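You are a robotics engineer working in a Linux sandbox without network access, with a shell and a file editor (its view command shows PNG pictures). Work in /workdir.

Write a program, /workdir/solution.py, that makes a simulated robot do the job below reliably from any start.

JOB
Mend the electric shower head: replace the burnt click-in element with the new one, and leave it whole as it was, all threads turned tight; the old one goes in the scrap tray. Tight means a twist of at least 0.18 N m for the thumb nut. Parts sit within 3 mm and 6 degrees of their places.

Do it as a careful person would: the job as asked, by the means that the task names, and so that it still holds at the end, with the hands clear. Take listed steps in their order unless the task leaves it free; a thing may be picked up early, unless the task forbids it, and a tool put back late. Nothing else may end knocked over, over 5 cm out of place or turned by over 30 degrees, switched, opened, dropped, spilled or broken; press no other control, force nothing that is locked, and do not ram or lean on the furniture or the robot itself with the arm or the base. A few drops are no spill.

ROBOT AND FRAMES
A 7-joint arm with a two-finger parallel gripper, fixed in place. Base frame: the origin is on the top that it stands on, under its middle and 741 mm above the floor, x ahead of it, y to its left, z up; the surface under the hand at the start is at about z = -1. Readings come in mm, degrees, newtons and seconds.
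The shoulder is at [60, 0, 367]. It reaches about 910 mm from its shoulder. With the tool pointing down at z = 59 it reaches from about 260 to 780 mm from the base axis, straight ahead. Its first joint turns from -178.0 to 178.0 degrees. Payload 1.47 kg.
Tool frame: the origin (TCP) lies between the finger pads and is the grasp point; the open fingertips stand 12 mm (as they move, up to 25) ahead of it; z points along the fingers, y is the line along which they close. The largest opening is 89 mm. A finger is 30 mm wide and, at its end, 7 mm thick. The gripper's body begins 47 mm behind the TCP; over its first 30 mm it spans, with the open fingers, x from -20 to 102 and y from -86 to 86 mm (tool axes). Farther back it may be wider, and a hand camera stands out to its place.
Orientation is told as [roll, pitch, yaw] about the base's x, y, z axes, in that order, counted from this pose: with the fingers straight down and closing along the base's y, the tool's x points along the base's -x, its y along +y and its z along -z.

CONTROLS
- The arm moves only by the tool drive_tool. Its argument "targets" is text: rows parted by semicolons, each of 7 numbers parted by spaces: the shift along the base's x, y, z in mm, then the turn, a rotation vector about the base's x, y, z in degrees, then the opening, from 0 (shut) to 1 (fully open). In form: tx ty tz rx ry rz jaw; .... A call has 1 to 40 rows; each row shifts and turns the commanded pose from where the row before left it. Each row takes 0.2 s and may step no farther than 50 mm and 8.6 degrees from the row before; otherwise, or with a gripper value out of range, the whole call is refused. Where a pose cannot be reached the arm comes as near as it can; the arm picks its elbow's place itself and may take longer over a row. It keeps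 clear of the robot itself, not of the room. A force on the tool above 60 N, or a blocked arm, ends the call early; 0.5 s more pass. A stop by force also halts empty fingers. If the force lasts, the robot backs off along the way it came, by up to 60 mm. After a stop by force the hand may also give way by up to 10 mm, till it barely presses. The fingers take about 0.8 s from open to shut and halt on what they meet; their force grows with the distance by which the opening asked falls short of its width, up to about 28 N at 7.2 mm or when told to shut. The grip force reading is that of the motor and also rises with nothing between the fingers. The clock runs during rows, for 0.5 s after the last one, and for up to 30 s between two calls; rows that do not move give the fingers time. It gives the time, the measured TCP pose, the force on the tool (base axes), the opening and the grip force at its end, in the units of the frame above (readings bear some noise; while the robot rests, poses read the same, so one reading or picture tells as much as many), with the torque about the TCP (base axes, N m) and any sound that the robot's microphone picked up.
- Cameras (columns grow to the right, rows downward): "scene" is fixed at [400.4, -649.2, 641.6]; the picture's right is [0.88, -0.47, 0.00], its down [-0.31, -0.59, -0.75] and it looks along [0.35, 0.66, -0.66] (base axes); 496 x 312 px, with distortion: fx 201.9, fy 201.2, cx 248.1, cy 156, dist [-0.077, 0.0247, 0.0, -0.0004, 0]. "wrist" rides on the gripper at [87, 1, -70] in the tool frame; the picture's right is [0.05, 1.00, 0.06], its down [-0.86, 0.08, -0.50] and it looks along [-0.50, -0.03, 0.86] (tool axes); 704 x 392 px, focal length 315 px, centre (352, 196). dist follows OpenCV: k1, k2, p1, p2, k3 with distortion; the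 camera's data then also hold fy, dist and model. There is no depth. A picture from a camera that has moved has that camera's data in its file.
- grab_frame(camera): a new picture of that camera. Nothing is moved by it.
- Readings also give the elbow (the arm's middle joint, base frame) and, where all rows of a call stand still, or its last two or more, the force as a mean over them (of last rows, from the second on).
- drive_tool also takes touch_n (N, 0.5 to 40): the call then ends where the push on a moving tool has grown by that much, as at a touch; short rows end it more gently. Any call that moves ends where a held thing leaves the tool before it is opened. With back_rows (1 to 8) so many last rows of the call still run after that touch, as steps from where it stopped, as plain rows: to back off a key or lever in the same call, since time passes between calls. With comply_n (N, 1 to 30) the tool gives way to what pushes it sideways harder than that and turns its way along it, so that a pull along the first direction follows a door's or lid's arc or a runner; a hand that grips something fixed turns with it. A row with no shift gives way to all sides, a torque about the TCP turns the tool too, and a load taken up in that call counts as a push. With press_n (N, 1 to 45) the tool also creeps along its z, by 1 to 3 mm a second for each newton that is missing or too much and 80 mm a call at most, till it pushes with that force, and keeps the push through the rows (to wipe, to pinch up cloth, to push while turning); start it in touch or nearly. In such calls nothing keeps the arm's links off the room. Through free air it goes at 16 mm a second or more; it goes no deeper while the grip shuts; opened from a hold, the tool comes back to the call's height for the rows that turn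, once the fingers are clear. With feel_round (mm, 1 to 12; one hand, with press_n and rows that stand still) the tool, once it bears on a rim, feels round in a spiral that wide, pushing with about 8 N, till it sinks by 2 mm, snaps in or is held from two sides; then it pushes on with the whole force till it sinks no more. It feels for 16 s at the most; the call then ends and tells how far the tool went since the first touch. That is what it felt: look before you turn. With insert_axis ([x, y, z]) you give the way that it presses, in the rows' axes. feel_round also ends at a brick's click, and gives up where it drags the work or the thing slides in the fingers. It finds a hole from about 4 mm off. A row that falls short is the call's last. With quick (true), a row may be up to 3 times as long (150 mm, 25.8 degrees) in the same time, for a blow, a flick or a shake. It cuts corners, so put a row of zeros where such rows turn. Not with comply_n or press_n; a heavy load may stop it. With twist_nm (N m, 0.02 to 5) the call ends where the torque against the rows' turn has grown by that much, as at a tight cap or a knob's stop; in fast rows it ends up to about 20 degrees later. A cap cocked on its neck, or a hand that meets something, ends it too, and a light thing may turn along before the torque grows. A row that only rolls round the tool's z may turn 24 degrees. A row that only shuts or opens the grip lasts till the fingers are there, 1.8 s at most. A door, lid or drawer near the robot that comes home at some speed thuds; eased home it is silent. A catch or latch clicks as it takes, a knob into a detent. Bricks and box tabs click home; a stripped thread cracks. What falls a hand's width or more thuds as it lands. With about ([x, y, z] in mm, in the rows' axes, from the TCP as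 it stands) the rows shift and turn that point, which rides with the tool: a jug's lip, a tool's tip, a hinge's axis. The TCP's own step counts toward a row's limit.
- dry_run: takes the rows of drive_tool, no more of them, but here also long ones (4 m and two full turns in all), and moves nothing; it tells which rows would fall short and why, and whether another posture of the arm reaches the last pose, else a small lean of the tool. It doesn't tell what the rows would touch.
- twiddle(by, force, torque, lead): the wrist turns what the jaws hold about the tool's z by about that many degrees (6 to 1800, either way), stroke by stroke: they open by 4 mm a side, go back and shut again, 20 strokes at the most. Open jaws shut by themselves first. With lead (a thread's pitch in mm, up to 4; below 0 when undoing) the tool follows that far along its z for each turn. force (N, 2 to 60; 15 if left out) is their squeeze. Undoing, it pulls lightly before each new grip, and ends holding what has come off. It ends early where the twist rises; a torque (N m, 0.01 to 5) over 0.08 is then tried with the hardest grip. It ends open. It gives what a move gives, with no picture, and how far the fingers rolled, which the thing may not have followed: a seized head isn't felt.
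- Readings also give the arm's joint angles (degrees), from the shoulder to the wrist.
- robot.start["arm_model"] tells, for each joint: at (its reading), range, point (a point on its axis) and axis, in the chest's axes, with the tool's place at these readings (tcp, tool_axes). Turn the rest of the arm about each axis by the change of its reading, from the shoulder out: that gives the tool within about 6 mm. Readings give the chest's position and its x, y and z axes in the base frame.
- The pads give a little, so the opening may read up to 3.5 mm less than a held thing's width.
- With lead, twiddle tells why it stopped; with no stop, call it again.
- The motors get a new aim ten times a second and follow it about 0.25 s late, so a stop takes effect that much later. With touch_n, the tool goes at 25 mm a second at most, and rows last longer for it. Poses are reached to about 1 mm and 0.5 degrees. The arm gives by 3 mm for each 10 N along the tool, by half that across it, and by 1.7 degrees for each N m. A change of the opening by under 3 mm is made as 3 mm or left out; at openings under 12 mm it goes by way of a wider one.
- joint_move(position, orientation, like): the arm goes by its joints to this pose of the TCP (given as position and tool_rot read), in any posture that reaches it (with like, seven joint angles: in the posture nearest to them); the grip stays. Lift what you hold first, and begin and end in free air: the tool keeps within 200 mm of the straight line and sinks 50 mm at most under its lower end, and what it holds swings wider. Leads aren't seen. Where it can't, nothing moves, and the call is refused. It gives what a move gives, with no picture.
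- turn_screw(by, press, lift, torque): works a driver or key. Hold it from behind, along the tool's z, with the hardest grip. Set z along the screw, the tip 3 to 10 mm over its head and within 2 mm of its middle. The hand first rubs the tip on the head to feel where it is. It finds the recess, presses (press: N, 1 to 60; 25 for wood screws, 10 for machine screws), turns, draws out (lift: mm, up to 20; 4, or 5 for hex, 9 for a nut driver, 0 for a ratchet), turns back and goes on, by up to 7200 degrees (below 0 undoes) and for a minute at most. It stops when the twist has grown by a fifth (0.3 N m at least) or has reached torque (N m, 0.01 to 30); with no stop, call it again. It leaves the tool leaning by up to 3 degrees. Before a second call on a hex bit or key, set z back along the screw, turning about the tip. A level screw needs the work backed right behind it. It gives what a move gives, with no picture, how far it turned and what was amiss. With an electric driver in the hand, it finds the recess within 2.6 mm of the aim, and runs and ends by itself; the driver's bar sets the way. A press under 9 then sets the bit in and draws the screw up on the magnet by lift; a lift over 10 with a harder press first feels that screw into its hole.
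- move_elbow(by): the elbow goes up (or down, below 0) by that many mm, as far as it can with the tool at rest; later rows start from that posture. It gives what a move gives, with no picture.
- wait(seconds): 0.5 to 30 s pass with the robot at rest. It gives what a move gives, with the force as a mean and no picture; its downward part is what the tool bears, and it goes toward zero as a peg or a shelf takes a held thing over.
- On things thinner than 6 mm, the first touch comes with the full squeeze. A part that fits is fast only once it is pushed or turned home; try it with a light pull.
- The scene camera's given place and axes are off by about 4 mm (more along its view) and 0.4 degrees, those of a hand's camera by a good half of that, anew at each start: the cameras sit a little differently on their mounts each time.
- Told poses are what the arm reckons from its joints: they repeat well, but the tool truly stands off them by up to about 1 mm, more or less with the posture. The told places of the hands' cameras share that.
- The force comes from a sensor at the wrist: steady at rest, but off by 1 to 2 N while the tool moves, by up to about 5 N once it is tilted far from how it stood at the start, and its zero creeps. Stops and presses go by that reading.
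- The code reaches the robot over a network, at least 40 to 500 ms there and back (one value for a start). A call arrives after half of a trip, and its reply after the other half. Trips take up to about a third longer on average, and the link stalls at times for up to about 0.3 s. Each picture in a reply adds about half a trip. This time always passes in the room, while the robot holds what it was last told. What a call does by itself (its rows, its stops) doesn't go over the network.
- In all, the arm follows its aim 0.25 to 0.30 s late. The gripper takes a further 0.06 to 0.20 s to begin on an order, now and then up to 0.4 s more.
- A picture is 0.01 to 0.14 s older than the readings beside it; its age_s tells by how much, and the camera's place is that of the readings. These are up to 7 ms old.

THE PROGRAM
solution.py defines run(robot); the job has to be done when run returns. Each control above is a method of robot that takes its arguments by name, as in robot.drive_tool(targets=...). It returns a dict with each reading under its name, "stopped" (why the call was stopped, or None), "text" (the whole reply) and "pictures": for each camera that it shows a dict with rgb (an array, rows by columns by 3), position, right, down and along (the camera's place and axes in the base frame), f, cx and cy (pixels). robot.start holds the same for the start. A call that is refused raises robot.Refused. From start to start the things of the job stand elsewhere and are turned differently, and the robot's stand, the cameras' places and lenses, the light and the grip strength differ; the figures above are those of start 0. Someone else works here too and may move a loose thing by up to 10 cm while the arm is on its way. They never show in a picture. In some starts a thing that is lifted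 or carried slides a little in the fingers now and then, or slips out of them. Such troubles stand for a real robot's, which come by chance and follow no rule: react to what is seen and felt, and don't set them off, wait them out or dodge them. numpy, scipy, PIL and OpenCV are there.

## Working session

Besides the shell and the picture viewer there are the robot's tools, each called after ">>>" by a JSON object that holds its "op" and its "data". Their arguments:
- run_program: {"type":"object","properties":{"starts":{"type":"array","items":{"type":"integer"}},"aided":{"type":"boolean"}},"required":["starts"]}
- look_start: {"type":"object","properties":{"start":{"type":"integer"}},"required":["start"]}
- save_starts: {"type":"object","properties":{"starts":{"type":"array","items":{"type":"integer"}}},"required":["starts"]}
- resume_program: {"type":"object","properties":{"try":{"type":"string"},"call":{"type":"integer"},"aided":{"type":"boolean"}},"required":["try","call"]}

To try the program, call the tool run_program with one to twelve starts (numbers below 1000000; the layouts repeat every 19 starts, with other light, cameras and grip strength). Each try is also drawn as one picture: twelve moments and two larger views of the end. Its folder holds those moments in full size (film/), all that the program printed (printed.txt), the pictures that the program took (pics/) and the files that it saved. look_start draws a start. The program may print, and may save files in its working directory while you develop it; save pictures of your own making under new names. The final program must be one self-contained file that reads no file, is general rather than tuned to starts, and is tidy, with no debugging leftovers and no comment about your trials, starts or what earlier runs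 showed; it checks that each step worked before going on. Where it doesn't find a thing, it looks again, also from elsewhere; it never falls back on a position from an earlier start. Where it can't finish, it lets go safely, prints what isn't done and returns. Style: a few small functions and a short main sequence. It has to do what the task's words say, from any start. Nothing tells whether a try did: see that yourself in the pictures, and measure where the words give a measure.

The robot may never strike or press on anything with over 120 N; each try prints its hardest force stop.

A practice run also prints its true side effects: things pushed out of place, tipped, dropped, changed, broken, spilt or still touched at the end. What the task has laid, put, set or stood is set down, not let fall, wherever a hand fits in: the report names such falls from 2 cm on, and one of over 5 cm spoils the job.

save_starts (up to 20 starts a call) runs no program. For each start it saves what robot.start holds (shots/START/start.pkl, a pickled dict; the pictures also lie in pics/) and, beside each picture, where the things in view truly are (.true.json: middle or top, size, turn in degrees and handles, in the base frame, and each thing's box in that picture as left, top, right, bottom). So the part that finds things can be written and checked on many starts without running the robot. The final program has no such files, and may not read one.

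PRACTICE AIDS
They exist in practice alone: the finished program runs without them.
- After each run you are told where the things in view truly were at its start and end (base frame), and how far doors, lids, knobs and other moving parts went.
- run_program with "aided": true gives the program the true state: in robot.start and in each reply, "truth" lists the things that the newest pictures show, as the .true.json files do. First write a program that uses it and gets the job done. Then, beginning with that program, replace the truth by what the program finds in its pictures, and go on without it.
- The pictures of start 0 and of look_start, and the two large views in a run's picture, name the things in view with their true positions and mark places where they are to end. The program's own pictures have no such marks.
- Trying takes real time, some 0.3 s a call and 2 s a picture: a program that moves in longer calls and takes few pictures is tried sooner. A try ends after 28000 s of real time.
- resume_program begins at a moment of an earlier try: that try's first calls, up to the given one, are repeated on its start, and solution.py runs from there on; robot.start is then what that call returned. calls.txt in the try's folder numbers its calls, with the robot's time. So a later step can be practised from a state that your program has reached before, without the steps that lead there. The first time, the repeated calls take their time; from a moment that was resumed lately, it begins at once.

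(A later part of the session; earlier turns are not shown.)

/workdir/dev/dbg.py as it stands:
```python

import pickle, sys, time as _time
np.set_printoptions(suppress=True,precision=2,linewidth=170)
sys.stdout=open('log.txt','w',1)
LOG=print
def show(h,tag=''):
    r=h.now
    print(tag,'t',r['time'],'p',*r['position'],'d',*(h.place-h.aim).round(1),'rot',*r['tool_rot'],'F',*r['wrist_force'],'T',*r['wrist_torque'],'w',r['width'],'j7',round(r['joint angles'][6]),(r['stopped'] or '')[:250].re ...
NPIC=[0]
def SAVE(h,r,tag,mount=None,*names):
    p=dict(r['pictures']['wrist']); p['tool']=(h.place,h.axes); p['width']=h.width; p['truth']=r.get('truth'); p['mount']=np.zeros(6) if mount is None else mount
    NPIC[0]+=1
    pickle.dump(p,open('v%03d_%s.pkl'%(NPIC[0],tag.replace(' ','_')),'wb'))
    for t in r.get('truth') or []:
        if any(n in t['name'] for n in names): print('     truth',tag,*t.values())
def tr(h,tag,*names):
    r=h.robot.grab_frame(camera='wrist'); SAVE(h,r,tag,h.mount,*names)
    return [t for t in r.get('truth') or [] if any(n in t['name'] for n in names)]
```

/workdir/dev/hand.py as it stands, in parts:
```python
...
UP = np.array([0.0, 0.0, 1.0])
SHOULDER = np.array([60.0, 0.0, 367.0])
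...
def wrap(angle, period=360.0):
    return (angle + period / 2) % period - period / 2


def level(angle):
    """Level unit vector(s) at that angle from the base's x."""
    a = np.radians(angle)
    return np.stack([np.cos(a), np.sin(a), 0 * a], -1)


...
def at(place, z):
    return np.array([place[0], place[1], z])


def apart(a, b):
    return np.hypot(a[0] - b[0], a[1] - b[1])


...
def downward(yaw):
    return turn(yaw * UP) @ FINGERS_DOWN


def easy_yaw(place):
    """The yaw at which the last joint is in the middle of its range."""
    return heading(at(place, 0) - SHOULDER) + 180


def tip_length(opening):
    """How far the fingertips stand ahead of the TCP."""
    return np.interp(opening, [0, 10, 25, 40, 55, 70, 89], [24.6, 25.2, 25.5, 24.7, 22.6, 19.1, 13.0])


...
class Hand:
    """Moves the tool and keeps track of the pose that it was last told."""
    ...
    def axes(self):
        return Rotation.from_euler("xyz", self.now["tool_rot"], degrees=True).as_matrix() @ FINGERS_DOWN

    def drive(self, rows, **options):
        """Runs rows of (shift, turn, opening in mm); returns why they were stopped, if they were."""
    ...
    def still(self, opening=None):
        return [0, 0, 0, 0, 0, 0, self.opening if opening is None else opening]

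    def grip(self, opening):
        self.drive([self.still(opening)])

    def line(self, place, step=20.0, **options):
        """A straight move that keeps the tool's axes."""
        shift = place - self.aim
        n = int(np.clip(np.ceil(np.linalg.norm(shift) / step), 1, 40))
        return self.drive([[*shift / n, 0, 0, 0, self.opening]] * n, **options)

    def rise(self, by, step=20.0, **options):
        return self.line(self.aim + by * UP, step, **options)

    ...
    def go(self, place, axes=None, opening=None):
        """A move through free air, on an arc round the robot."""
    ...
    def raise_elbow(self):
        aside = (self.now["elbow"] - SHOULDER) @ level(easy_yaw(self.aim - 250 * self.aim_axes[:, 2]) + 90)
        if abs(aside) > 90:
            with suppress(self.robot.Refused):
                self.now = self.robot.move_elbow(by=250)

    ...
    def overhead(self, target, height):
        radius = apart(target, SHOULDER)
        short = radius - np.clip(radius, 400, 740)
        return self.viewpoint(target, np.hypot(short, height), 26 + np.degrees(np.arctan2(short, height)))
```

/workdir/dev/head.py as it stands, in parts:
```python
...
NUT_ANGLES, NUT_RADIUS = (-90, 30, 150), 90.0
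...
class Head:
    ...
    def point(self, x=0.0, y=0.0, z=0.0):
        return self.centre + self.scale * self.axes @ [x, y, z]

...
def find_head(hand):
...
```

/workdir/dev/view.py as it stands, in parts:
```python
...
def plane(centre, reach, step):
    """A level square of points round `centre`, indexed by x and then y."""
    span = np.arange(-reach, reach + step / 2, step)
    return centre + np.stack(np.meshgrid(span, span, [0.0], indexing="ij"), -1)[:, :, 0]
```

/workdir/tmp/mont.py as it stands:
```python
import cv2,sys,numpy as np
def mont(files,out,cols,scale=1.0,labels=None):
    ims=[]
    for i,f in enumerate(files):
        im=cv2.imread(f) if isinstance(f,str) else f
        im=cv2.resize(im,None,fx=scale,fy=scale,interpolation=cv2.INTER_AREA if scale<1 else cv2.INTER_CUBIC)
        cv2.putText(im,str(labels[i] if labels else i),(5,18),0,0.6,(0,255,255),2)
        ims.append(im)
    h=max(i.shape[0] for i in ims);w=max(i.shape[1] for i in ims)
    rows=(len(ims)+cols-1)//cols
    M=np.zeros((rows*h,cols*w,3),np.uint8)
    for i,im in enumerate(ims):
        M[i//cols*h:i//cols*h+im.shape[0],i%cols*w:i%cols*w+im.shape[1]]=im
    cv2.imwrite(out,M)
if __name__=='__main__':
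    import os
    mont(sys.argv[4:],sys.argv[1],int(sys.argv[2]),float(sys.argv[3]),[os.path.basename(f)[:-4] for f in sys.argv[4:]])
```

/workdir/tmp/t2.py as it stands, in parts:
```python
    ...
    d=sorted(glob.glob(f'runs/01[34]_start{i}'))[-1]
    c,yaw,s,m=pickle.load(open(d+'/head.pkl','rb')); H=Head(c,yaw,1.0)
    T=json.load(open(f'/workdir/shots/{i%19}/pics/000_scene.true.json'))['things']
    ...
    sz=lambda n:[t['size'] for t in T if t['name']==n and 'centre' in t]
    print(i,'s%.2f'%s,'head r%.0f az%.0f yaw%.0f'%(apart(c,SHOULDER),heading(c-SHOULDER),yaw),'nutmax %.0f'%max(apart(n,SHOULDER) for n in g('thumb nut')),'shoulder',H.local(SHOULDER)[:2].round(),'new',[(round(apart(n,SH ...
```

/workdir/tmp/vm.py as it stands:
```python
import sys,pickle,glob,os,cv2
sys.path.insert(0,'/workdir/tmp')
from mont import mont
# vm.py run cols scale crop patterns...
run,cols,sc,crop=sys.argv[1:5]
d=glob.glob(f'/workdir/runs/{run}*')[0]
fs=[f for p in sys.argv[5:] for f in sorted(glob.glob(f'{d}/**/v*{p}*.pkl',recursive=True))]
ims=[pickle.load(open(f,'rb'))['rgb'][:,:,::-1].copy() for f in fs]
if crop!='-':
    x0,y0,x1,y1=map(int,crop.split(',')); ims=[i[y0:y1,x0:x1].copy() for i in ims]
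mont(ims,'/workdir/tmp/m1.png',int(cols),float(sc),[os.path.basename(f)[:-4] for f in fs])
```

```bash
cd /workdir
cat > dev/e4.py <<'EOF'

class P:
    def __init__(s,name,d,top,bot,lap,eng,rad): s.name,s.d,s.top,s.bot,s.lap,s.eng,s.rad=name,d,top,bot,lap,eng,rad
def run(robot):
    h=Hand(robot); H=find_head(h); c=H.centre; s=H.scale
    print('HEAD',c,H.yaw,H.scale,h.now['time'])
    h.go(c+45*UP,downward(easy_yaw(c)),0); h.grip(0); h.line(c+32*UP); h.rise(-15,1,touch_n=2); print('TOUCH',h.place[2]-24.6-c[2]); c[2]=h.place[2]-24.6; h.rise(150,40)
    pickle.dump((c,H.yaw,H.scale,h.mount),open('head.pkl','wb'))
    T=c[2]-24-108.5*s; obs=[(c,130*s+75)]; seen={}
    for x,y in ((-200,-60),(0,-200),(200,0)):
        h.go(*h.overhead(at(H.point(x,y),0),430),88.8)
        for t in tr(h,'survey','new','tray'):
            if 'centre' in t: seen[t['name']]=np.array(t['centre'])
    obs+=[(seen['new element'],35),(seen['scrap tray'],80),(H.point(220/s,52/s),45)]
    def spot(rad):
        G=plane(np.zeros(3),380,10).reshape(-1,3); G=G[(G[:,1]<-60)&(G[:,1]>-385+rad)]; G=G[np.argsort(np.linalg.norm(G,axis=1))]@H.axes.T+at(c,T)
        for g in G:
            if 200+max(rad,90)<apart(g,SHOULDER)<660 and all(apart(g,o)>r+rad for o,r in obs): obs.append((g,rad)); return g
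    def inhand(p,tag):
        ts=tr(h,p.name+'_'+tag)
        r=pickle.load(open('v%03d_%s.pkl'%(NPIC[0],(p.name+'_'+tag).replace(' ','_')),'rb'))
        ts=[t for t in r['truth'] if p.name in t['name']]
        if ts:
            t=min(ts,key=lambda t:apart(t['centre'],h.place)); print('   HAND',p.name,tag,(t['centre']-h.place)@h.axes,'tilt',t['tilt'],'yaw',t['yaw'],'w',h.width); return t
    def opening(p): return p.d*s+16
    def hang(p): return (p.top-p.bot-p.lap)*s+tip_length(p.d*s)
    def high(p): return c[2]+12+hang(p)
    def park(p,where=None):
        p.park=spot(p.rad) if where is None else where; p.pyaw=easy_yaw(p.park)
        st=h.line(at(h.aim,high(p)),12); show(h,'lift'); inhand(p,'lifted')
        h.go(at(p.park,high(p)),downward(p.pyaw)); h.go(p.park+(hang(p)+8)*UP); inhand(p,'low')
        h.rise(-16,2,touch_n=2); show(h,'put %.1f'%(h.place[2]-hang(p)-p.park[2])); p.park=h.place; h.grip(opening(p)); h.rise(45); inhand(p,'parked'); h.line(at(h.aim,c[2]+45),40); h.raise_elbow()
    def fetch(p):
        h.go(at(p.park,c[2]+45),downward(p.pyaw),opening(p)); h.go(p.park+45*UP); inhand(p,'again')
        h.go(p.park+20*UP); h.line(p.park,4,touch_n=4); h.grip(0); show(h,'grip'); inhand(p,'regripped')
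        h.line(at(h.aim,high(p)),20); show(h,'lift')
    def seat(p,yaw):
        h.go(at(p.seat,high(p)),downward(yaw)); h.go(p.seat+(p.eng*s+5)*UP); inhand(p,'over')
        h.line(p.seat-3*UP,2,touch_n=4,comply_n=1.5); show(h,'down %.1f'%(h.place[2]-p.seat[2]))
        if h.place[2]>p.seat[2]+1.8:
            h.drive([h.still()]*2,press_n=8,feel_round=4); show(h,'FEEL %.1f'%(h.place[2]-p.seat[2]))
    try:
        nuts=[]
        for a in NUT_ANGLES:
            p=P('nut',25,-14.8,-35.3,13,5,36); nuts.append(p); S=H.point(*(89.7*level(a))[:2],p.bot)+hang(p)*UP; ey=easy_yaw(S); p.stud=S
            h.go(at(S,c[2]+45),downward(ey-120),42); h.raise_elbow(); h.go(S+20*UP); h.line(S,4,touch_n=4); h.grip(0); show(h,'nut'); inhand(p,'on')
            for k in range(14):
                h.drive([h.still(0)]+[[0,0,0.1,0,0,24,0]]*10); z=h.place[2]; show(h,'stroke')
                h.line(at(h.aim,z+2.5)); show(h,'pull')
                if h.place[2]>z+1.5:
                    h.rise(6,2,touch_n=5); show(h,'pull2')
                    if h.place[2]>z+5: break
                h.drive([[0,0,h.place[2]-h.aim[2],0,0,0,0],h.still(36)]+[[0,0,0,0,0,-24,36]]*10); h.raise_elbow()
            p.seat=at(S,z); print('OFF',k,z-S[2]); inhand(p,'off'); park(p)
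        parts=[P('plate',34,0,-40,11,14,115),P('restrictor',30,-20.3,-38.3,6.5,9,40),P('strainer',37,-28.8,-41,7,12,55),P('chamber',54,-40.8,-99.8,16,54,50),P('spacer',38,-46.8,-56.8,8,9,75),P('burnt',23.2,-56.8,-98.8,23,8,30)]
        Y=easy_yaw(c)
        for p in parts:
            p.seat=H.point(0,0,p.bot)+hang(p)*UP
            h.go(at(c,c[2]+45),downward(Y),opening(p)); inhand(p,'above'); h.go(p.seat+(p.lap*s+5)*UP); h.line(p.seat,4,touch_n=4); h.grip(0); show(h,p.name); p.seat=h.place; inhand(p,'gripped')
            if p.name=='burnt':
                for i in range(8):
                    h.rise(2.5); show(h,'pull')
                    if h.place[2]>p.seat[2]+2.5: break
            h.rise(p.eng*s+3,4,touch_n=15); show(h,'out'); park(p,at(seen['scrap tray'],T+4) if p.name=='burnt' and apart(seen['scrap tray'],SHOULDER)>220 else None)
        for p in parts[::-1]:
            fetch(p); seat(p,Y)
            if p.name=='burnt':
                for f in (10,15,20,26,32,38,44):
                    h.drive([h.still()]*5,press_n=f); show(h,'press %d'%f)
                    if 'snap' in h.now.get('heard',''): break
                h.line(at(h.aim,h.place[2]))
            h.grip(opening(p)); h.line(at(c,c[2]+45)); inhand(p,'seated')
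        for p in nuts[::-1]:
            ey=easy_yaw(p.stud); fetch(p); seat(p,ey+120)
            for k in range(16):
                st=h.drive([h.still(0)]+[[0,0,0 if k==0 else -24/360,0,0,-24,0]]*10,twist_nm=0.12,**(dict(press_n=3) if k==0 else {})); show(h,'stroke')
                if st: break
                h.drive([[0,0,h.place[2]-h.aim[2],0,0,0,0],h.still(36)]); h.drive([[*(p.stud+max(5.5-0.67*k,0)*UP-h.aim)/10,0,0,24,36]]*10); h.raise_elbow()
            h.grip(40); inhand(p,'snug'); h.line(at(h.aim,c[2]+45))
        for p in nuts:
            h.go(at(p.stud,c[2]+45),downward(easy_yaw(p.stud)+40),40); h.go(p.stud+20*UP); h.line(p.stud-1.5*UP,4,touch_n=4); h.grip(0); show(h,'grip')
            h.drive([[0,0,0,0,0,-2,0]]*40,twist_nm=0.35); show(h,'TIGHT %.0f'%wrap(easy_yaw(p.stud)+40-h.now['tool_rot'][2])); h.grip(40); inhand(p,'tight'); h.line(at(h.aim,c[2]+45))
        h.go(*h.overhead(c,300)); tr(h,'end'); print('DONE')
    except Trouble as e:
        show(h,'TROUBLE'); h.grip(80); h.line(at(h.aim,260)); tr(h,'trouble',p.name)
EOF
cat dev/hand.py dev/view.py dev/head.py dev/dbg.py dev/e4.py > solution.py
```

```text
(no output)
```

>>> {"op": "run_program", "data": {"starts": [1,2,3,4,5,6,7,8,9,10,11,12], "aided": true}}

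```text
start 1: the program crashed; ended at 314 s after 167 calls; force stops 0; side effects: sh plate is still touched; picture: runs/025_start1/film.png
truly, at the start (base frame, mm): spray plate middle [457.0, 274.0, 109.0], turned 14.0 degrees; new element middle [586.0, 232.0, 5.0], turned 19.0 degrees; thumb nut middle [476.0, 202.0, 106.0], turned 97.0 degrees; thumb nut middle [520.0, 359.0, 107.0], turned 83.0 degrees; thumb nut middle [362.0, 319.0, 104.0], turned 14.0 degrees; scrap tray top [290.0, 219.0, -5.0], turned 95.0 degrees; leaflet middle [297.0, 505.0, 119.0], turned 15.0 degrees; scrap tray middle [290.0, 219.0, 5.0], turned 95.0 degrees
truly, at the end (base frame, mm): heating chamber middle [452.0, 293.0, 63.0], turned 14.0 degrees; spray plate middle [458.0, 273.0, 128.0], turned 14.0 degrees; new element middle [586.0, 232.0, 5.0], turned 19.0 degrees; thumb nut middle [356.0, 63.0, 2.0], turned -36.0 degrees; thumb nut middle [647.0, 135.0, 2.0], turned 59.0 degrees; thumb nut middle [514.0, 51.0, 2.0], turned -23.0 degrees; scrap tray top [290.0, 219.0, -5.0], turned 95.0 degrees; scrap tray middle [290.0, 219.0, 5.0], turned 95.0 degrees; leaflet middle [297.0, 505.0, 119.0], turned 15.0 degrees
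Traceback (most recent call last):
  File "solution.py", line 503, in run
    h.rise(p.eng*s+3,4,touch_n=15); show(h,'out'); park(p,at(seen['scrap tray'],T+4) if p.name=='burnt' and apart(seen['scrap tray'],SHOULDER)>220 else None)
                                                   ~~~~^^^^^^^^^^^^^^^^^^^^^^^^^^^^^^^^^^^^^^^^^^^^^^^^^^^^^^^^^^^^^^^^^^^^^^^^^^^^^^^^^^^^^^^^^^^^^^^^^^^^^^
  File "solution.py", line 468, in park
    p.park=spot(p.rad) if where is None else where; p.pyaw=easy_yaw(p.park)
                                                           ~~~~~~~~^^^^^^^^
  File "solution.py", line 67, in easy_yaw
    return heading(at(place, 0) - SHOULDER) + 180
                   ~~^^^^^^^^^^
  File "solution.py", line 47, in at
    return np.array([place[0], place[1], z])
                     ~~~~~^^^
TypeError: 'NoneType' object is not subscriptable

start 2: the program crashed; ended at 332 s after 185 calls; force stops 0; side effects: sh plate is still touched; picture: runs/025_start2/film.png
truly, at the start (base frame, mm): spray plate middle [426.0, 252.0, 115.0], turned 9.0 degrees; new element middle [604.0, 306.0, 6.0], turned 29.0 degrees; thumb nut middle [438.0, 175.0, 112.0], turned -84.0 degrees; thumb nut middle [499.0, 336.0, 111.0], turned -31.0 degrees; thumb nut middle [329.0, 308.0, 110.0], turned 9.0 degrees; scrap tray top [266.0, 329.0, -4.0], turned -2.0 degrees; leaflet middle [362.0, 584.0, 128.0], turned 2.0 degrees; scrap tray middle [266.0, 329.0, 7.0], turned -2.0 degrees
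truly, at the end (base frame, mm): heating chamber middle [422.0, 273.0, 66.0], turned 9.0 degrees; spray plate middle [426.0, 251.0, 134.0], turned 9.0 degrees; new element middle [604.0, 306.0, 6.0], turned 29.0 degrees; thumb nut middle [612.0, 100.0, 3.0], turned 25.0 degrees; thumb nut middle [372.0, 21.0, 3.0], turned 57.0 degrees; thumb nut middle [549.0, 50.0, 3.0], turned 87.0 degrees; scrap tray top [266.0, 329.0, -4.0], turned -2.0 degrees; scrap tray middle [266.0, 329.0, 7.0], turned -2.0 degrees; leaflet middle [362.0, 584.0, 128.0], turned 2.0 degrees
Traceback (most recent call last):
  File "solution.py", line 503, in run
    h.rise(p.eng*s+3,4,touch_n=15); show(h,'out'); park(p,at(seen['scrap tray'],T+4) if p.name=='burnt' and apart(seen['scrap tray'],SHOULDER)>220 else None)
                                                   ~~~~^^^^^^^^^^^^^^^^^^^^^^^^^^^^^^^^^^^^^^^^^^^^^^^^^^^^^^^^^^^^^^^^^^^^^^^^^^^^^^^^^^^^^^^^^^^^^^^^^^^^^^
  File "solution.py", line 468, in park
    p.park=spot(p.rad) if where is None else where; p.pyaw=easy_yaw(p.park)
                                                           ~~~~~~~~^^^^^^^^
  File "solution.py", line 67, in easy_yaw
    return heading(at(place, 0) - SHOULDER) + 180
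                   ~~^^^^^^^^^^
  File "solution.py", line 47, in at
    return np.array([place[0], place[1], z])
                     ~~~~~^^^
TypeError: 'NoneType' object is not subscriptable

start 3: the program crashed; ended at 274 s after 150 calls; force stops 0; side effects: sh plate is still touched; picture: runs/025_start3/film.png
truly, at the start (base frame, mm): spray plate middle [199.0, -395.0, 111.0], turned -87.0 degrees; new element middle [181.0, -527.0, 5.0], turned 147.0 degrees; thumb nut middle [124.0, -399.0, 105.0], turned -87.0 degrees; thumb nut middle [272.0, -473.0, 105.0], turned -87.0 degrees; thumb nut middle [262.0, -308.0, 107.0], turned -65.0 degrees; scrap tray top [206.0, -120.0, -5.0], turned -79.0 degrees; leaflet middle [493.0, -436.0, 131.0], turned -99.0 degrees; scrap tray middle [206.0, -120.0, 5.0], turned -79.0 degrees
truly, at the end (base frame, mm): spray plate middle [199.0, -395.0, 129.0], turned -87.0 degrees; new element middle [181.0, -527.0, 5.0], turned 147.0 degrees; thumb nut middle [-6.0, -287.0, 2.0], turned -107.0 degrees; thumb nut middle [8.0, -527.0, 2.0], turned -119.0 degrees; thumb nut middle [114.0, -621.0, 2.0], turned 149.0 degrees; leaflet middle [493.0, -436.0, 131.0], turned -99.0 degrees; scrap tray middle [206.0, -120.0, 5.0], turned -79.0 degrees
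Traceback (most recent call last):
  File "solution.py", line 503, in run
    h.rise(p.eng*s+3,4,touch_n=15); show(h,'out'); park(p,at(seen['scrap tray'],T+4) if p.name=='burnt' and apart(seen['scrap tray'],SHOULDER)>220 else None)
                                                   ~~~~^^^^^^^^^^^^^^^^^^^^^^^^^^^^^^^^^^^^^^^^^^^^^^^^^^^^^^^^^^^^^^^^^^^^^^^^^^^^^^^^^^^^^^^^^^^^^^^^^^^^^^
  File "solution.py", line 468, in park
    p.park=spot(p.rad) if where is None else where; p.pyaw=easy_yaw(p.park)
                                                           ~~~~~~~~^^^^^^^^
  File "solution.py", line 67, in easy_yaw
    return heading(at(place, 0) - SHOULDER) + 180
                   ~~^^^^^^^^^^
  File "solution.py", line 47, in at
    return np.array([place[0], place[1], z])
                     ~~~~~^^^
TypeError: 'NoneType' object is not subscriptable

start 4: the program crashed; ended at 338 s after 177 calls; force stops 0; side effects: sh plate is still touched; picture: runs/025_start4/film.png
truly, at the start (base frame, mm): spray plate middle [452.0, -238.0, 121.0], turned 170.0 degrees; new element middle [247.0, -161.0, 13.0], turned 120.0 degrees; thumb nut middle [466.0, -162.0, 117.0], turned 180.0 degrees; thumb nut middle [357.0, -292.0, 117.0], turned -178.0 degrees; thumb nut middle [523.0, -322.0, 116.0], turned 170.0 degrees; scrap tray top [680.0, -212.0, 3.0], turned -164.0 degrees; leaflet middle [429.0, -561.0, 136.0], turned 176.0 degrees
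truly, at the end (base frame, mm): spray plate middle [453.0, -238.0, 139.0], turned 170.0 degrees; new element middle [247.0, -161.0, 13.0], turned 120.0 degrees; thumb nut middle [444.0, -4.0, 10.0], turned -159.0 degrees; thumb nut middle [542.0, -21.0, 10.0], turned -136.0 degrees; thumb nut middle [618.0, -63.0, 10.0], turned 78.0 degrees; scrap tray top [680.0, -212.0, 3.0], turned -164.0 degrees; scrap tray middle [680.0, -212.0, 14.0], turned -164.0 degrees; leaflet middle [429.0, -561.0, 136.0], turned 176.0 degrees
Traceback (most recent call last):
  File "solution.py", line 503, in run
    h.rise(p.eng*s+3,4,touch_n=15); show(h,'out'); park(p,at(seen['scrap tray'],T+4) if p.name=='burnt' and apart(seen['scrap tray'],SHOULDER)>220 else None)
                                                   ~~~~^^^^^^^^^^^^^^^^^^^^^^^^^^^^^^^^^^^^^^^^^^^^^^^^^^^^^^^^^^^^^^^^^^^^^^^^^^^^^^^^^^^^^^^^^^^^^^^^^^^^^^
  File "solution.py", line 468, in park
    p.park=spot(p.rad) if where is None else where; p.pyaw=easy_yaw(p.park)
                                                           ~~~~~~~~^^^^^^^^
  File "solution.py", line 67, in easy_yaw
    return heading(at(place, 0) - SHOULDER) + 180
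                   ~~^^^^^^^^^^
  File "solution.py", line 47, in at
    return np.array([place[0], place[1], z])
                     ~~~~~^^^
TypeError: 'NoneType' object is not subscriptable

start 5: the program crashed; ended at 76 s after 40 calls; force stops 1, the hardest at 78 N; side effects: none; picture: runs/025_start5/film.png
truly, at the start (base frame, mm): spray plate middle [518.0, -40.0, 104.0], turned -11.0 degrees; new element middle [660.0, -51.0, 4.0], turned 66.0 degrees; thumb nut middle [504.0, -109.0, 100.0], turned -17.0 degrees; thumb nut middle [606.0, 8.0, 99.0], turned -11.0 degrees; thumb nut middle [454.0, 37.0, 100.0], turned -127.0 degrees; scrap tray top [308.0, 33.0, -5.0], turned 27.0 degrees; leaflet middle [531.0, 269.0, 115.0], turned -7.0 degrees
truly, at the end (base frame, mm): spray plate middle [518.0, -40.0, 104.0], turned -11.0 degrees; new element middle [660.0, -51.0, 4.0], turned 66.0 degrees; thumb nut middle [504.0, -109.0, 100.0], turned -17.0 degrees; thumb nut middle [606.0, 8.0, 99.0], turned -11.0 degrees; thumb nut middle [454.0, 37.0, 100.0], turned -127.0 degrees; scrap tray top [308.0, 33.0, -5.0], turned 27.0 degrees; leaflet middle [531.0, 269.0, 115.0], turned -7.0 degrees
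Traceback (most recent call last):
  File "solution.py", line 444, in run
    h=Hand(robot); H=find_head(h); c=H.centre; s=H.scale
                     ~~~~~~~~~^^^
  File "solution.py", line 413, in find_head
    hand.go(*pose)
    ~~~~~~~^^^^^^^
  File "solution.py", line 158, in go
    raise Trouble(stopped)
<run_path>.Trouble: stopped in row 12: the force on the tool passed its limit at 78 N (the readings are from after the stop); the commanded pose is now the measured one

start 6: the program crashed; ended at 275 s after 149 calls; force stops 0; side effects: sh plate is still touched; picture: runs/025_start6/film.png
truly, at the start (base frame, mm): spray plate middle [469.0, -106.0, 114.0], turned -30.0 degrees; new element middle [621.0, -231.0, 10.0], turned -15.0 degrees; thumb nut middle [432.0, -170.0, 110.0], turned 30.0 degrees; thumb nut middle [574.0, -88.0, 110.0], turned -48.0 degrees; thumb nut middle [432.0, -7.0, 109.0], turned -30.0 degrees; scrap tray top [352.0, 72.0, 0.0], turned -130.0 degrees
truly, at the end (base frame, mm): heating chamber middle [479.0, -88.0, 68.0], turned -30.0 degrees; spray plate middle [469.0, -106.0, 133.0], turned -30.0 degrees; new element middle [621.0, -231.0, 10.0], turned -15.0 degrees; thumb nut middle [523.0, -333.0, 7.0], turned 142.0 degrees; thumb nut middle [354.0, -305.0, 7.0], turned 34.0 degrees; thumb nut middle [266.0, -220.0, 7.0], turned -73.0 degrees; scrap tray top [352.0, 72.0, 0.0], turned -130.0 degrees; scrap tray middle [352.0, 72.0, 11.0], turned -130.0 degrees; leaflet middle [631.0, 134.0, 133.0], turned -31.0 degrees
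Traceback (most recent call last):
  File "solution.py", line 503, in run
    h.rise(p.eng*s+3,4,touch_n=15); show(h,'out'); park(p,at(seen['scrap tray'],T+4) if p.name=='burnt' and apart(seen['scrap tray'],SHOULDER)>220 else None)
                                                   ~~~~^^^^^^^^^^^^^^^^^^^^^^^^^^^^^^^^^^^^^^^^^^^^^^^^^^^^^^^^^^^^^^^^^^^^^^^^^^^^^^^^^^^^^^^^^^^^^^^^^^^^^^
  File "solution.py", line 468, in park
    p.park=spot(p.rad) if where is None else where; p.pyaw=easy_yaw(p.park)
                                                           ~~~~~~~~^^^^^^^^
  File "solution.py", line 67, in easy_yaw
    return heading(at(place, 0) - SHOULDER) + 180
                   ~~^^^^^^^^^^
  File "solution.py", line 47, in at
    return np.array([place[0], place[1], z])
                     ~~~~~^^^
TypeError: 'NoneType' object is not subscriptable

start 7: the program crashed; ended at 337 s after 152 calls; force stops 0; side effects: sh plate is still touched; picture: runs/025_start7/film.png
truly, at the start (base frame, mm): spray plate middle [594.0, 172.0, 118.0], turned 0.0 degrees; new element middle [813.0, 331.0, 11.0], turned -37.0 degrees; thumb nut middle [593.0, 96.0, 114.0], turned -120.0 degrees; thumb nut middle [678.0, 241.0, 113.0], turned -132.0 degrees; thumb nut middle [510.0, 242.0, 114.0], turned -15.0 degrees; scrap tray top [369.0, 166.0, 1.0], turned -158.0 degrees; scrap tray middle [369.0, 166.0, 11.0], turned -158.0 degrees; leaflet middle [504.0, 488.0, 140.0], turned -2.0 degrees
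truly, at the end (base frame, mm): spray plate middle [594.0, 173.0, 137.0], turned 0.0 degrees; new element middle [813.0, 331.0, 11.0], turned -37.0 degrees; thumb nut middle [512.0, -45.0, 8.0], turned -18.0 degrees; thumb nut middle [674.0, -47.0, 8.0], turned -159.0 degrees; thumb nut middle [412.0, 14.0, 8.0], turned -42.0 degrees; scrap tray top [369.0, 166.0, 1.0], turned -158.0 degrees; scrap tray middle [369.0, 166.0, 11.0], turned -158.0 degrees; leaflet middle [504.0, 488.0, 140.0], turned -2.0 degrees
Traceback (most recent call last):
  File "solution.py", line 503, in run
    h.rise(p.eng*s+3,4,touch_n=15); show(h,'out'); park(p,at(seen['scrap tray'],T+4) if p.name=='burnt' and apart(seen['scrap tray'],SHOULDER)>220 else None)
                                                   ~~~~^^^^^^^^^^^^^^^^^^^^^^^^^^^^^^^^^^^^^^^^^^^^^^^^^^^^^^^^^^^^^^^^^^^^^^^^^^^^^^^^^^^^^^^^^^^^^^^^^^^^^^
  File "solution.py", line 468, in park
    p.park=spot(p.rad) if where is None else where; p.pyaw=easy_yaw(p.park)
                                                           ~~~~~~~~^^^^^^^^
  File "solution.py", line 67, in easy_yaw
    return heading(at(place, 0) - SHOULDER) + 180
                   ~~^^^^^^^^^^
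  File "solution.py", line 47, in at
    return np.array([place[0], place[1], z])
                     ~~~~~^^^
TypeError: 'NoneType' object is not subscriptable

start 8: the program crashed; ended at 369 s after 201 calls; force stops 0; side effects: sh strainer is still touched; picture: runs/025_start8/film.png
truly, at the start (base frame, mm): spray plate middle [432.0, -79.0, 116.0], turned -35.0 degrees; new element middle [488.0, -165.0, 7.0], turned 36.0 degrees; thumb nut middle [388.0, -144.0, 112.0], turned 14.0 degrees; thumb nut middle [544.0, -70.0, 112.0], turned 7.0 degrees; thumb nut middle [402.0, 28.0, 112.0], turned -162.0 degrees; scrap tray top [245.0, 37.0, -3.0], turned 151.0 degrees; leaflet middle [596.0, 175.0, 130.0], turned -47.0 degrees; scrap tray middle [245.0, 37.0, 8.0], turned 151.0 degrees
truly, at the end (base frame, mm): heating chamber middle [445.0, -62.0, 67.0], turned -35.0 degrees; strainer disc middle [444.0, -62.0, 117.0], turned -35.0 degrees; flow restrictor middle [307.0, -294.0, 3.0], turned -76.0 degrees; spray plate middle [487.0, -419.0, 15.0], turned -68.0 degrees; new element middle [488.0, -165.0, 7.0], turned 36.0 degrees; thumb nut middle [382.0, -311.0, 4.0], turned -121.0 degrees; thumb nut middle [591.0, -273.0, 4.0], turned -133.0 degrees; thumb nut middle [252.0, -233.0, 4.0], turned -93.0 degrees; scrap tray top [245.0, 37.0, -3.0], turned 151.0 degrees; scrap tray middle [245.0, 37.0, 8.0], turned 151.0 degrees; leaflet middle [596.0, 175.0, 130.0], turned -47.0 degrees
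Traceback (most recent call last):
  File "solution.py", line 503, in run
    h.rise(p.eng*s+3,4,touch_n=15); show(h,'out'); park(p,at(seen['scrap tray'],T+4) if p.name=='burnt' and apart(seen['scrap tray'],SHOULDER)>220 else None)
                                                   ~~~~^^^^^^^^^^^^^^^^^^^^^^^^^^^^^^^^^^^^^^^^^^^^^^^^^^^^^^^^^^^^^^^^^^^^^^^^^^^^^^^^^^^^^^^^^^^^^^^^^^^^^^
  File "solution.py", line 468, in park
    p.park=spot(p.rad) if where is None else where; p.pyaw=easy_yaw(p.park)
                                                           ~~~~~~~~^^^^^^^^
  File "solution.py", line 67, in easy_yaw
    return heading(at(place, 0) - SHOULDER) + 180
                   ~~^^^^^^^^^^
  File "solution.py", line 47, in at
    return np.array([place[0], place[1], z])
                     ~~~~~^^^
TypeError: 'NoneType' object is not subscriptable

start 9: the program crashed; ended at 354 s after 170 calls; force stops 0; side effects: sh plate is still touched; picture: runs/025_start9/film.png
truly, at the start (base frame, mm): spray plate middle [523.0, 69.0, 110.0], turned -12.0 degrees; new element middle [706.0, 186.0, 11.0], turned 133.0 degrees; thumb nut middle [509.0, 1.0, 106.0], turned 26.0 degrees; thumb nut middle [610.0, 116.0, 106.0], turned -63.0 degrees; thumb nut middle [460.0, 146.0, 105.0], turned -12.0 degrees; scrap tray top [345.0, 117.0, 2.0], turned -2.0 degrees; scrap tray middle [345.0, 117.0, 13.0], turned -2.0 degrees
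truly, at the end (base frame, mm): spray plate middle [523.0, 70.0, 127.0], turned -12.0 degrees; new element middle [706.0, 186.0, 11.0], turned 133.0 degrees; thumb nut middle [413.0, -122.0, 8.0], turned -115.0 degrees; thumb nut middle [550.0, -151.0, 8.0], turned 147.0 degrees; thumb nut middle [660.0, -112.0, 8.0], turned -46.0 degrees; scrap tray top [345.0, 117.0, 2.0], turned -2.0 degrees; scrap tray middle [345.0, 117.0, 13.0], turned -2.0 degrees; leaflet middle [570.0, 385.0, 139.0], turned -9.0 degrees
Traceback (most recent call last):
  File "solution.py", line 503, in run
    h.rise(p.eng*s+3,4,touch_n=15); show(h,'out'); park(p,at(seen['scrap tray'],T+4) if p.name=='burnt' and apart(seen['scrap tray'],SHOULDER)>220 else None)
                                                   ~~~~^^^^^^^^^^^^^^^^^^^^^^^^^^^^^^^^^^^^^^^^^^^^^^^^^^^^^^^^^^^^^^^^^^^^^^^^^^^^^^^^^^^^^^^^^^^^^^^^^^^^^^
  File "solution.py", line 468, in park
    p.park=spot(p.rad) if where is None else where; p.pyaw=easy_yaw(p.park)
                                                           ~~~~~~~~^^^^^^^^
  File "solution.py", line 67, in easy_yaw
    return heading(at(place, 0) - SHOULDER) + 180
                   ~~^^^^^^^^^^
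  File "solution.py", line 47, in at
    return np.array([place[0], place[1], z])
                     ~~~~~^^^
TypeError: 'NoneType' object is not subscriptable

start 10: the program crashed; ended at 324 s after 173 calls; force stops 0; side effects: sh plate is still touched; picture: runs/025_start10/film.png
truly, at the start (base frame, mm): spray plate middle [575.0, 106.0, 119.0], turned -5.0 degrees; new element middle [865.0, 132.0, 14.0], turned -135.0 degrees; thumb nut middle [569.0, 31.0, 114.0], turned -5.0 degrees; thumb nut middle [663.0, 168.0, 114.0], turned -5.0 degrees; thumb nut middle [498.0, 181.0, 116.0], turned -93.0 degrees; scrap tray top [385.0, 214.0, 4.0], turned 51.0 degrees; scrap tray middle [385.0, 214.0, 15.0], turned 51.0 degrees
truly, at the end (base frame, mm): heating chamber middle [576.0, 127.0, 72.0], turned -5.0 degrees; spray plate middle [575.0, 106.0, 138.0], turned -5.0 degrees; new element middle [865.0, 132.0, 14.0], turned -135.0 degrees; thumb nut middle [657.0, -111.0, 11.0], turned -17.0 degrees; thumb nut middle [458.0, -95.0, 11.0], turned -31.0 degrees; thumb nut middle [537.0, -121.0, 11.0], turned -125.0 degrees; scrap tray top [385.0, 214.0, 4.0], turned 51.0 degrees; scrap tray middle [385.0, 214.0, 15.0], turned 51.0 degrees; leaflet middle [701.0, 419.0, 123.0], turned 0.0 degrees
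Traceback (most recent call last):
  File "solution.py", line 503, in run
    h.rise(p.eng*s+3,4,touch_n=15); show(h,'out'); park(p,at(seen['scrap tray'],T+4) if p.name=='burnt' and apart(seen['scrap tray'],SHOULDER)>220 else None)
                                                   ~~~~^^^^^^^^^^^^^^^^^^^^^^^^^^^^^^^^^^^^^^^^^^^^^^^^^^^^^^^^^^^^^^^^^^^^^^^^^^^^^^^^^^^^^^^^^^^^^^^^^^^^^^
  File "solution.py", line 468, in park
    p.park=spot(p.rad) if where is None else where; p.pyaw=easy_yaw(p.park)
                                                           ~~~~~~~~^^^^^^^^
  File "solution.py", line 67, in easy_yaw
    return heading(at(place, 0) - SHOULDER) + 180
                   ~~^^^^^^^^^^
  File "solution.py", line 47, in at
    return np.array([place[0], place[1], z])
                     ~~~~~^^^
TypeError: 'NoneType' object is not subscriptable

start 11: the program ran to its end; ended at 333 s after 201 calls; force stops 0; side effects: none; picture: runs/025_start11/film.png
truly, at the start (base frame, mm): spray plate middle [433.0, 69.0, 111.0], turned -15.0 degrees; new element middle [468.0, -40.0, 11.0], turned 148.0 degrees; thumb nut middle [415.0, 1.0, 106.0], turned -15.0 degrees; thumb nut middle [523.0, 111.0, 106.0], turned -15.0 degrees; thumb nut middle [374.0, 150.0, 107.0], turned -153.0 degrees; scrap tray top [202.0, 208.0, 2.0], turned -1.0 degrees
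truly, at the end (base frame, mm): heating chamber middle [458.0, 72.0, 88.0], turned -8.0 degrees; strainer disc middle [481.0, 54.0, 109.0], turned -64.0 degrees; flow restrictor middle [466.0, -159.0, 7.0], turned -49.0 degrees; spray plate middle [654.0, -233.0, 18.0], turned -49.0 degrees; new element middle [468.0, -40.0, 11.0], turned 148.0 degrees; thumb nut middle [359.0, -141.0, 9.0], turned 86.0 degrees; thumb nut middle [549.0, -127.0, 9.0], turned -30.0 degrees; thumb nut middle [626.0, -65.0, 9.0], turned 56.0 degrees; scrap tray top [202.0, 208.0, 2.0], turned -1.0 degrees; scrap tray middle [202.0, 208.0, 13.0], turned -1.0 degrees

start 12: the program ran to its end; ended at 340 s after 192 calls; force stops 0; side effects: none; picture: runs/025_start12/film.png
truly, at the start (base frame, mm): spray plate middle [402.0, 224.0, 104.0], turned 5.0 degrees; new element middle [357.0, 94.0, 4.0], turned -169.0 degrees; thumb nut middle [408.0, 153.0, 100.0], turned -168.0 degrees; thumb nut middle [474.0, 294.0, 99.0], turned 5.0 degrees; thumb nut middle [319.0, 280.0, 100.0], turned 131.0 degrees; scrap tray top [199.0, 218.0, -5.0], turned -176.0 degrees; leaflet middle [370.0, 584.0, 122.0], turned 4.0 degrees; scrap tray middle [199.0, 218.0, 5.0], turned -176.0 degrees
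truly, at the end (base frame, mm): heating chamber middle [414.0, 226.0, 81.0], turned 40.0 degrees; strainer disc middle [431.0, 207.0, 105.0], turned 40.0 degrees; flow restrictor middle [362.0, -1.0, 0.0], turned -31.0 degrees; spray plate middle [683.0, -8.0, 11.0], turned -29.0 degrees; new element middle [357.0, 94.0, 4.0], turned -169.0 degrees; thumb nut middle [621.0, 142.0, 1.0], turned 63.0 degrees; thumb nut middle [454.0, 7.0, 1.0], turned -149.0 degrees; thumb nut middle [540.0, 44.0, 1.0], turned -150.0 degrees; scrap tray top [199.0, 218.0, -5.0], turned -176.0 degrees; scrap tray middle [199.0, 218.0, 5.0], turned -176.0 degrees
```

```bash
cd /workdir; for k in 11 12; do tail -9 runs/025_start$k/log.txt | cut -c1-220; done; cat runs/025_start5/log.txt | cut -c1-200; ls runs/025_start5 | tr '\n' ' '; grep -h -E '^OFF|^TOUCH' runs/025_*/log.txt | cut -c1-11 | tr '\n' ';'; python3 tmp/vm.py 025_start5 4 0.6 - search confirm
```

```text
   HAND restrictor parked [-0.95  1.56 71.79] tilt 0 yaw -49.0 w 46.0
   HAND strainer above [ 1.04  0.72 78.9 ] tilt 0 yaw -15.0 w 52.7
strainer t 325.3 p 437.4 87.1 119.6 d -0.2 -0.2 0.4 rot 0.0 0.0 -167.2 F 0.7 -0.3 0.4 T 0.04 0.11 0.01 w 34.9 j7 24  
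   HAND strainer gripped [ 0.56  0.23 23.6 ] tilt 0 yaw -15.0 w 34.9
out t 326.9 p 437.2 87.1 134.0 d -0.4 -0.2 -0.2 rot 0.1 0.0 -167.2 F 0.5 -0.1 -0.7 T 0.03 0.08 0.0 w 34.9 j7 20  
lift t 328.3 p 437.6 87.1 171.7 d 0.0 -0.2 -0.5 rot 0.0 0.0 -167.2 F 0.8 -0.1 -0.6 T 0.02 0.12 0.0 w 34.9 j7 5  
   HAND strainer lifted [ 0.37  0.19 23.7 ] tilt 0 yaw -15.0 w 34.9
TROUBLE t 329.8 p 414.5 -31.3 171.8 d 0.0 0.0 0.0 rot -0.2 -0.2 175.3 F 0.6 0.2 0.1 T -0.02 0.09 0.0 w 0.0 j7 -13 stopped in row 4: the held thing left the tool; the commanded pose is now the measured one 
     truth trouble strainer disc [481.0, 54.0, 109.0] [79.0, 79.0, 12.0] -64.0 43 [68.0, 149.0]
   HAND restrictor parked [ 0.39 -1.23 71.  ] tilt 0 yaw -31.0 w 46.1
   HAND strainer above [-0.08 -1.15 80.1 ] tilt 0 yaw 5.0 w 53.3
strainer t 331.4 p 399.9 242.9 112.8 d -0.2 -0.1 0.4 rot 0.2 -0.2 -144.4 F -0.5 -0.5 0.2 T 0.07 -0.04 0.0 w 35.5 j7 17  
   HAND strainer gripped [ 0.22 -0.11 23.8 ] tilt 0 yaw 5.0 w 35.5
out t 333.2 p 399.9 243.0 127.7 d -0.2 0.0 0.2 rot 0.2 -0.2 -144.4 F -0.4 -0.6 -0.6 T 0.08 -0.05 0.0 w 35.5 j7 14  
lift t 334.8 p 399.4 243.6 166.4 d -0.7 0.6 0.7 rot 0.2 -0.2 -144.5 F -0.7 -0.5 -0.6 T 0.07 -0.09 0.0 w 35.5 j7 8  
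   HAND strainer lifted [ 0.23  0.75 24.4 ] tilt 0 yaw 5.0 w 35.5
TROUBLE t 336.5 p 468.9 152.8 165.5 d 0.0 0.0 0.0 rot -0.2 0.0 -159.2 F -0.5 -0.4 0.1 T 0.06 -0.04 0.01 w 0.0 j7 8 stopped in row 4: the held thing left the tool; the commanded pose is now the measured one 
     truth trouble strainer disc [431.0, 207.0, 105.0] [80.0, 80.0, 12.0] 40.0 38 [73.0, 137.0]
calls.txt film film.png log.txt pics printed.txt solution.py v001_search.pkl v002_confirm.pkl v003_search.pkl v004_confirm.pkl v005_search.pkl v006_search.pkl v007_confirm.pkl v008_search.pkl v009_search.pkl v010_confirm.pkl v011_search.pkl v012_search.pkl v013_search.pkl v014_search.pkl TOUCH -0.13;OFF 8 13.70;OFF 7 6.006;OFF 10 8.90;TOUCH 0.469;OFF 10 -0.3;OFF 10 2.77;OFF 7 5.973;TOUCH -0.43;OFF 9 2.738;OFF 7 2.638;OFF 5 4.038;TOUCH 0.249;OFF 5 4.664;OFF 8 8.064;OFF 6 3.964;TOUCH 0.091;OFF 6 9.203;OFF 9 5.703;OFF 9 9.903;TOUCH -1.10;OFF 7 14.16;OFF 7 9.265;OFF 5 5.265;TOUCH -0.05;OFF 7 10.61;OFF 7 4.713;OFF 8 2.613;TOUCH -0.09;OFF 6 5.414;OFF 6 6.014;OFF 7 6.214;TOUCH -0.56;OFF 6 7.975;OFF 7 2.575;OFF 7 14.57;TOUCH -0.51;OFF 8 7.722;OFF 8 5.822;OFF 9 6.022;TOUCH -0.61;OFF 8 7.840;OFF 8 8.440;OFF 10 8.04;
```

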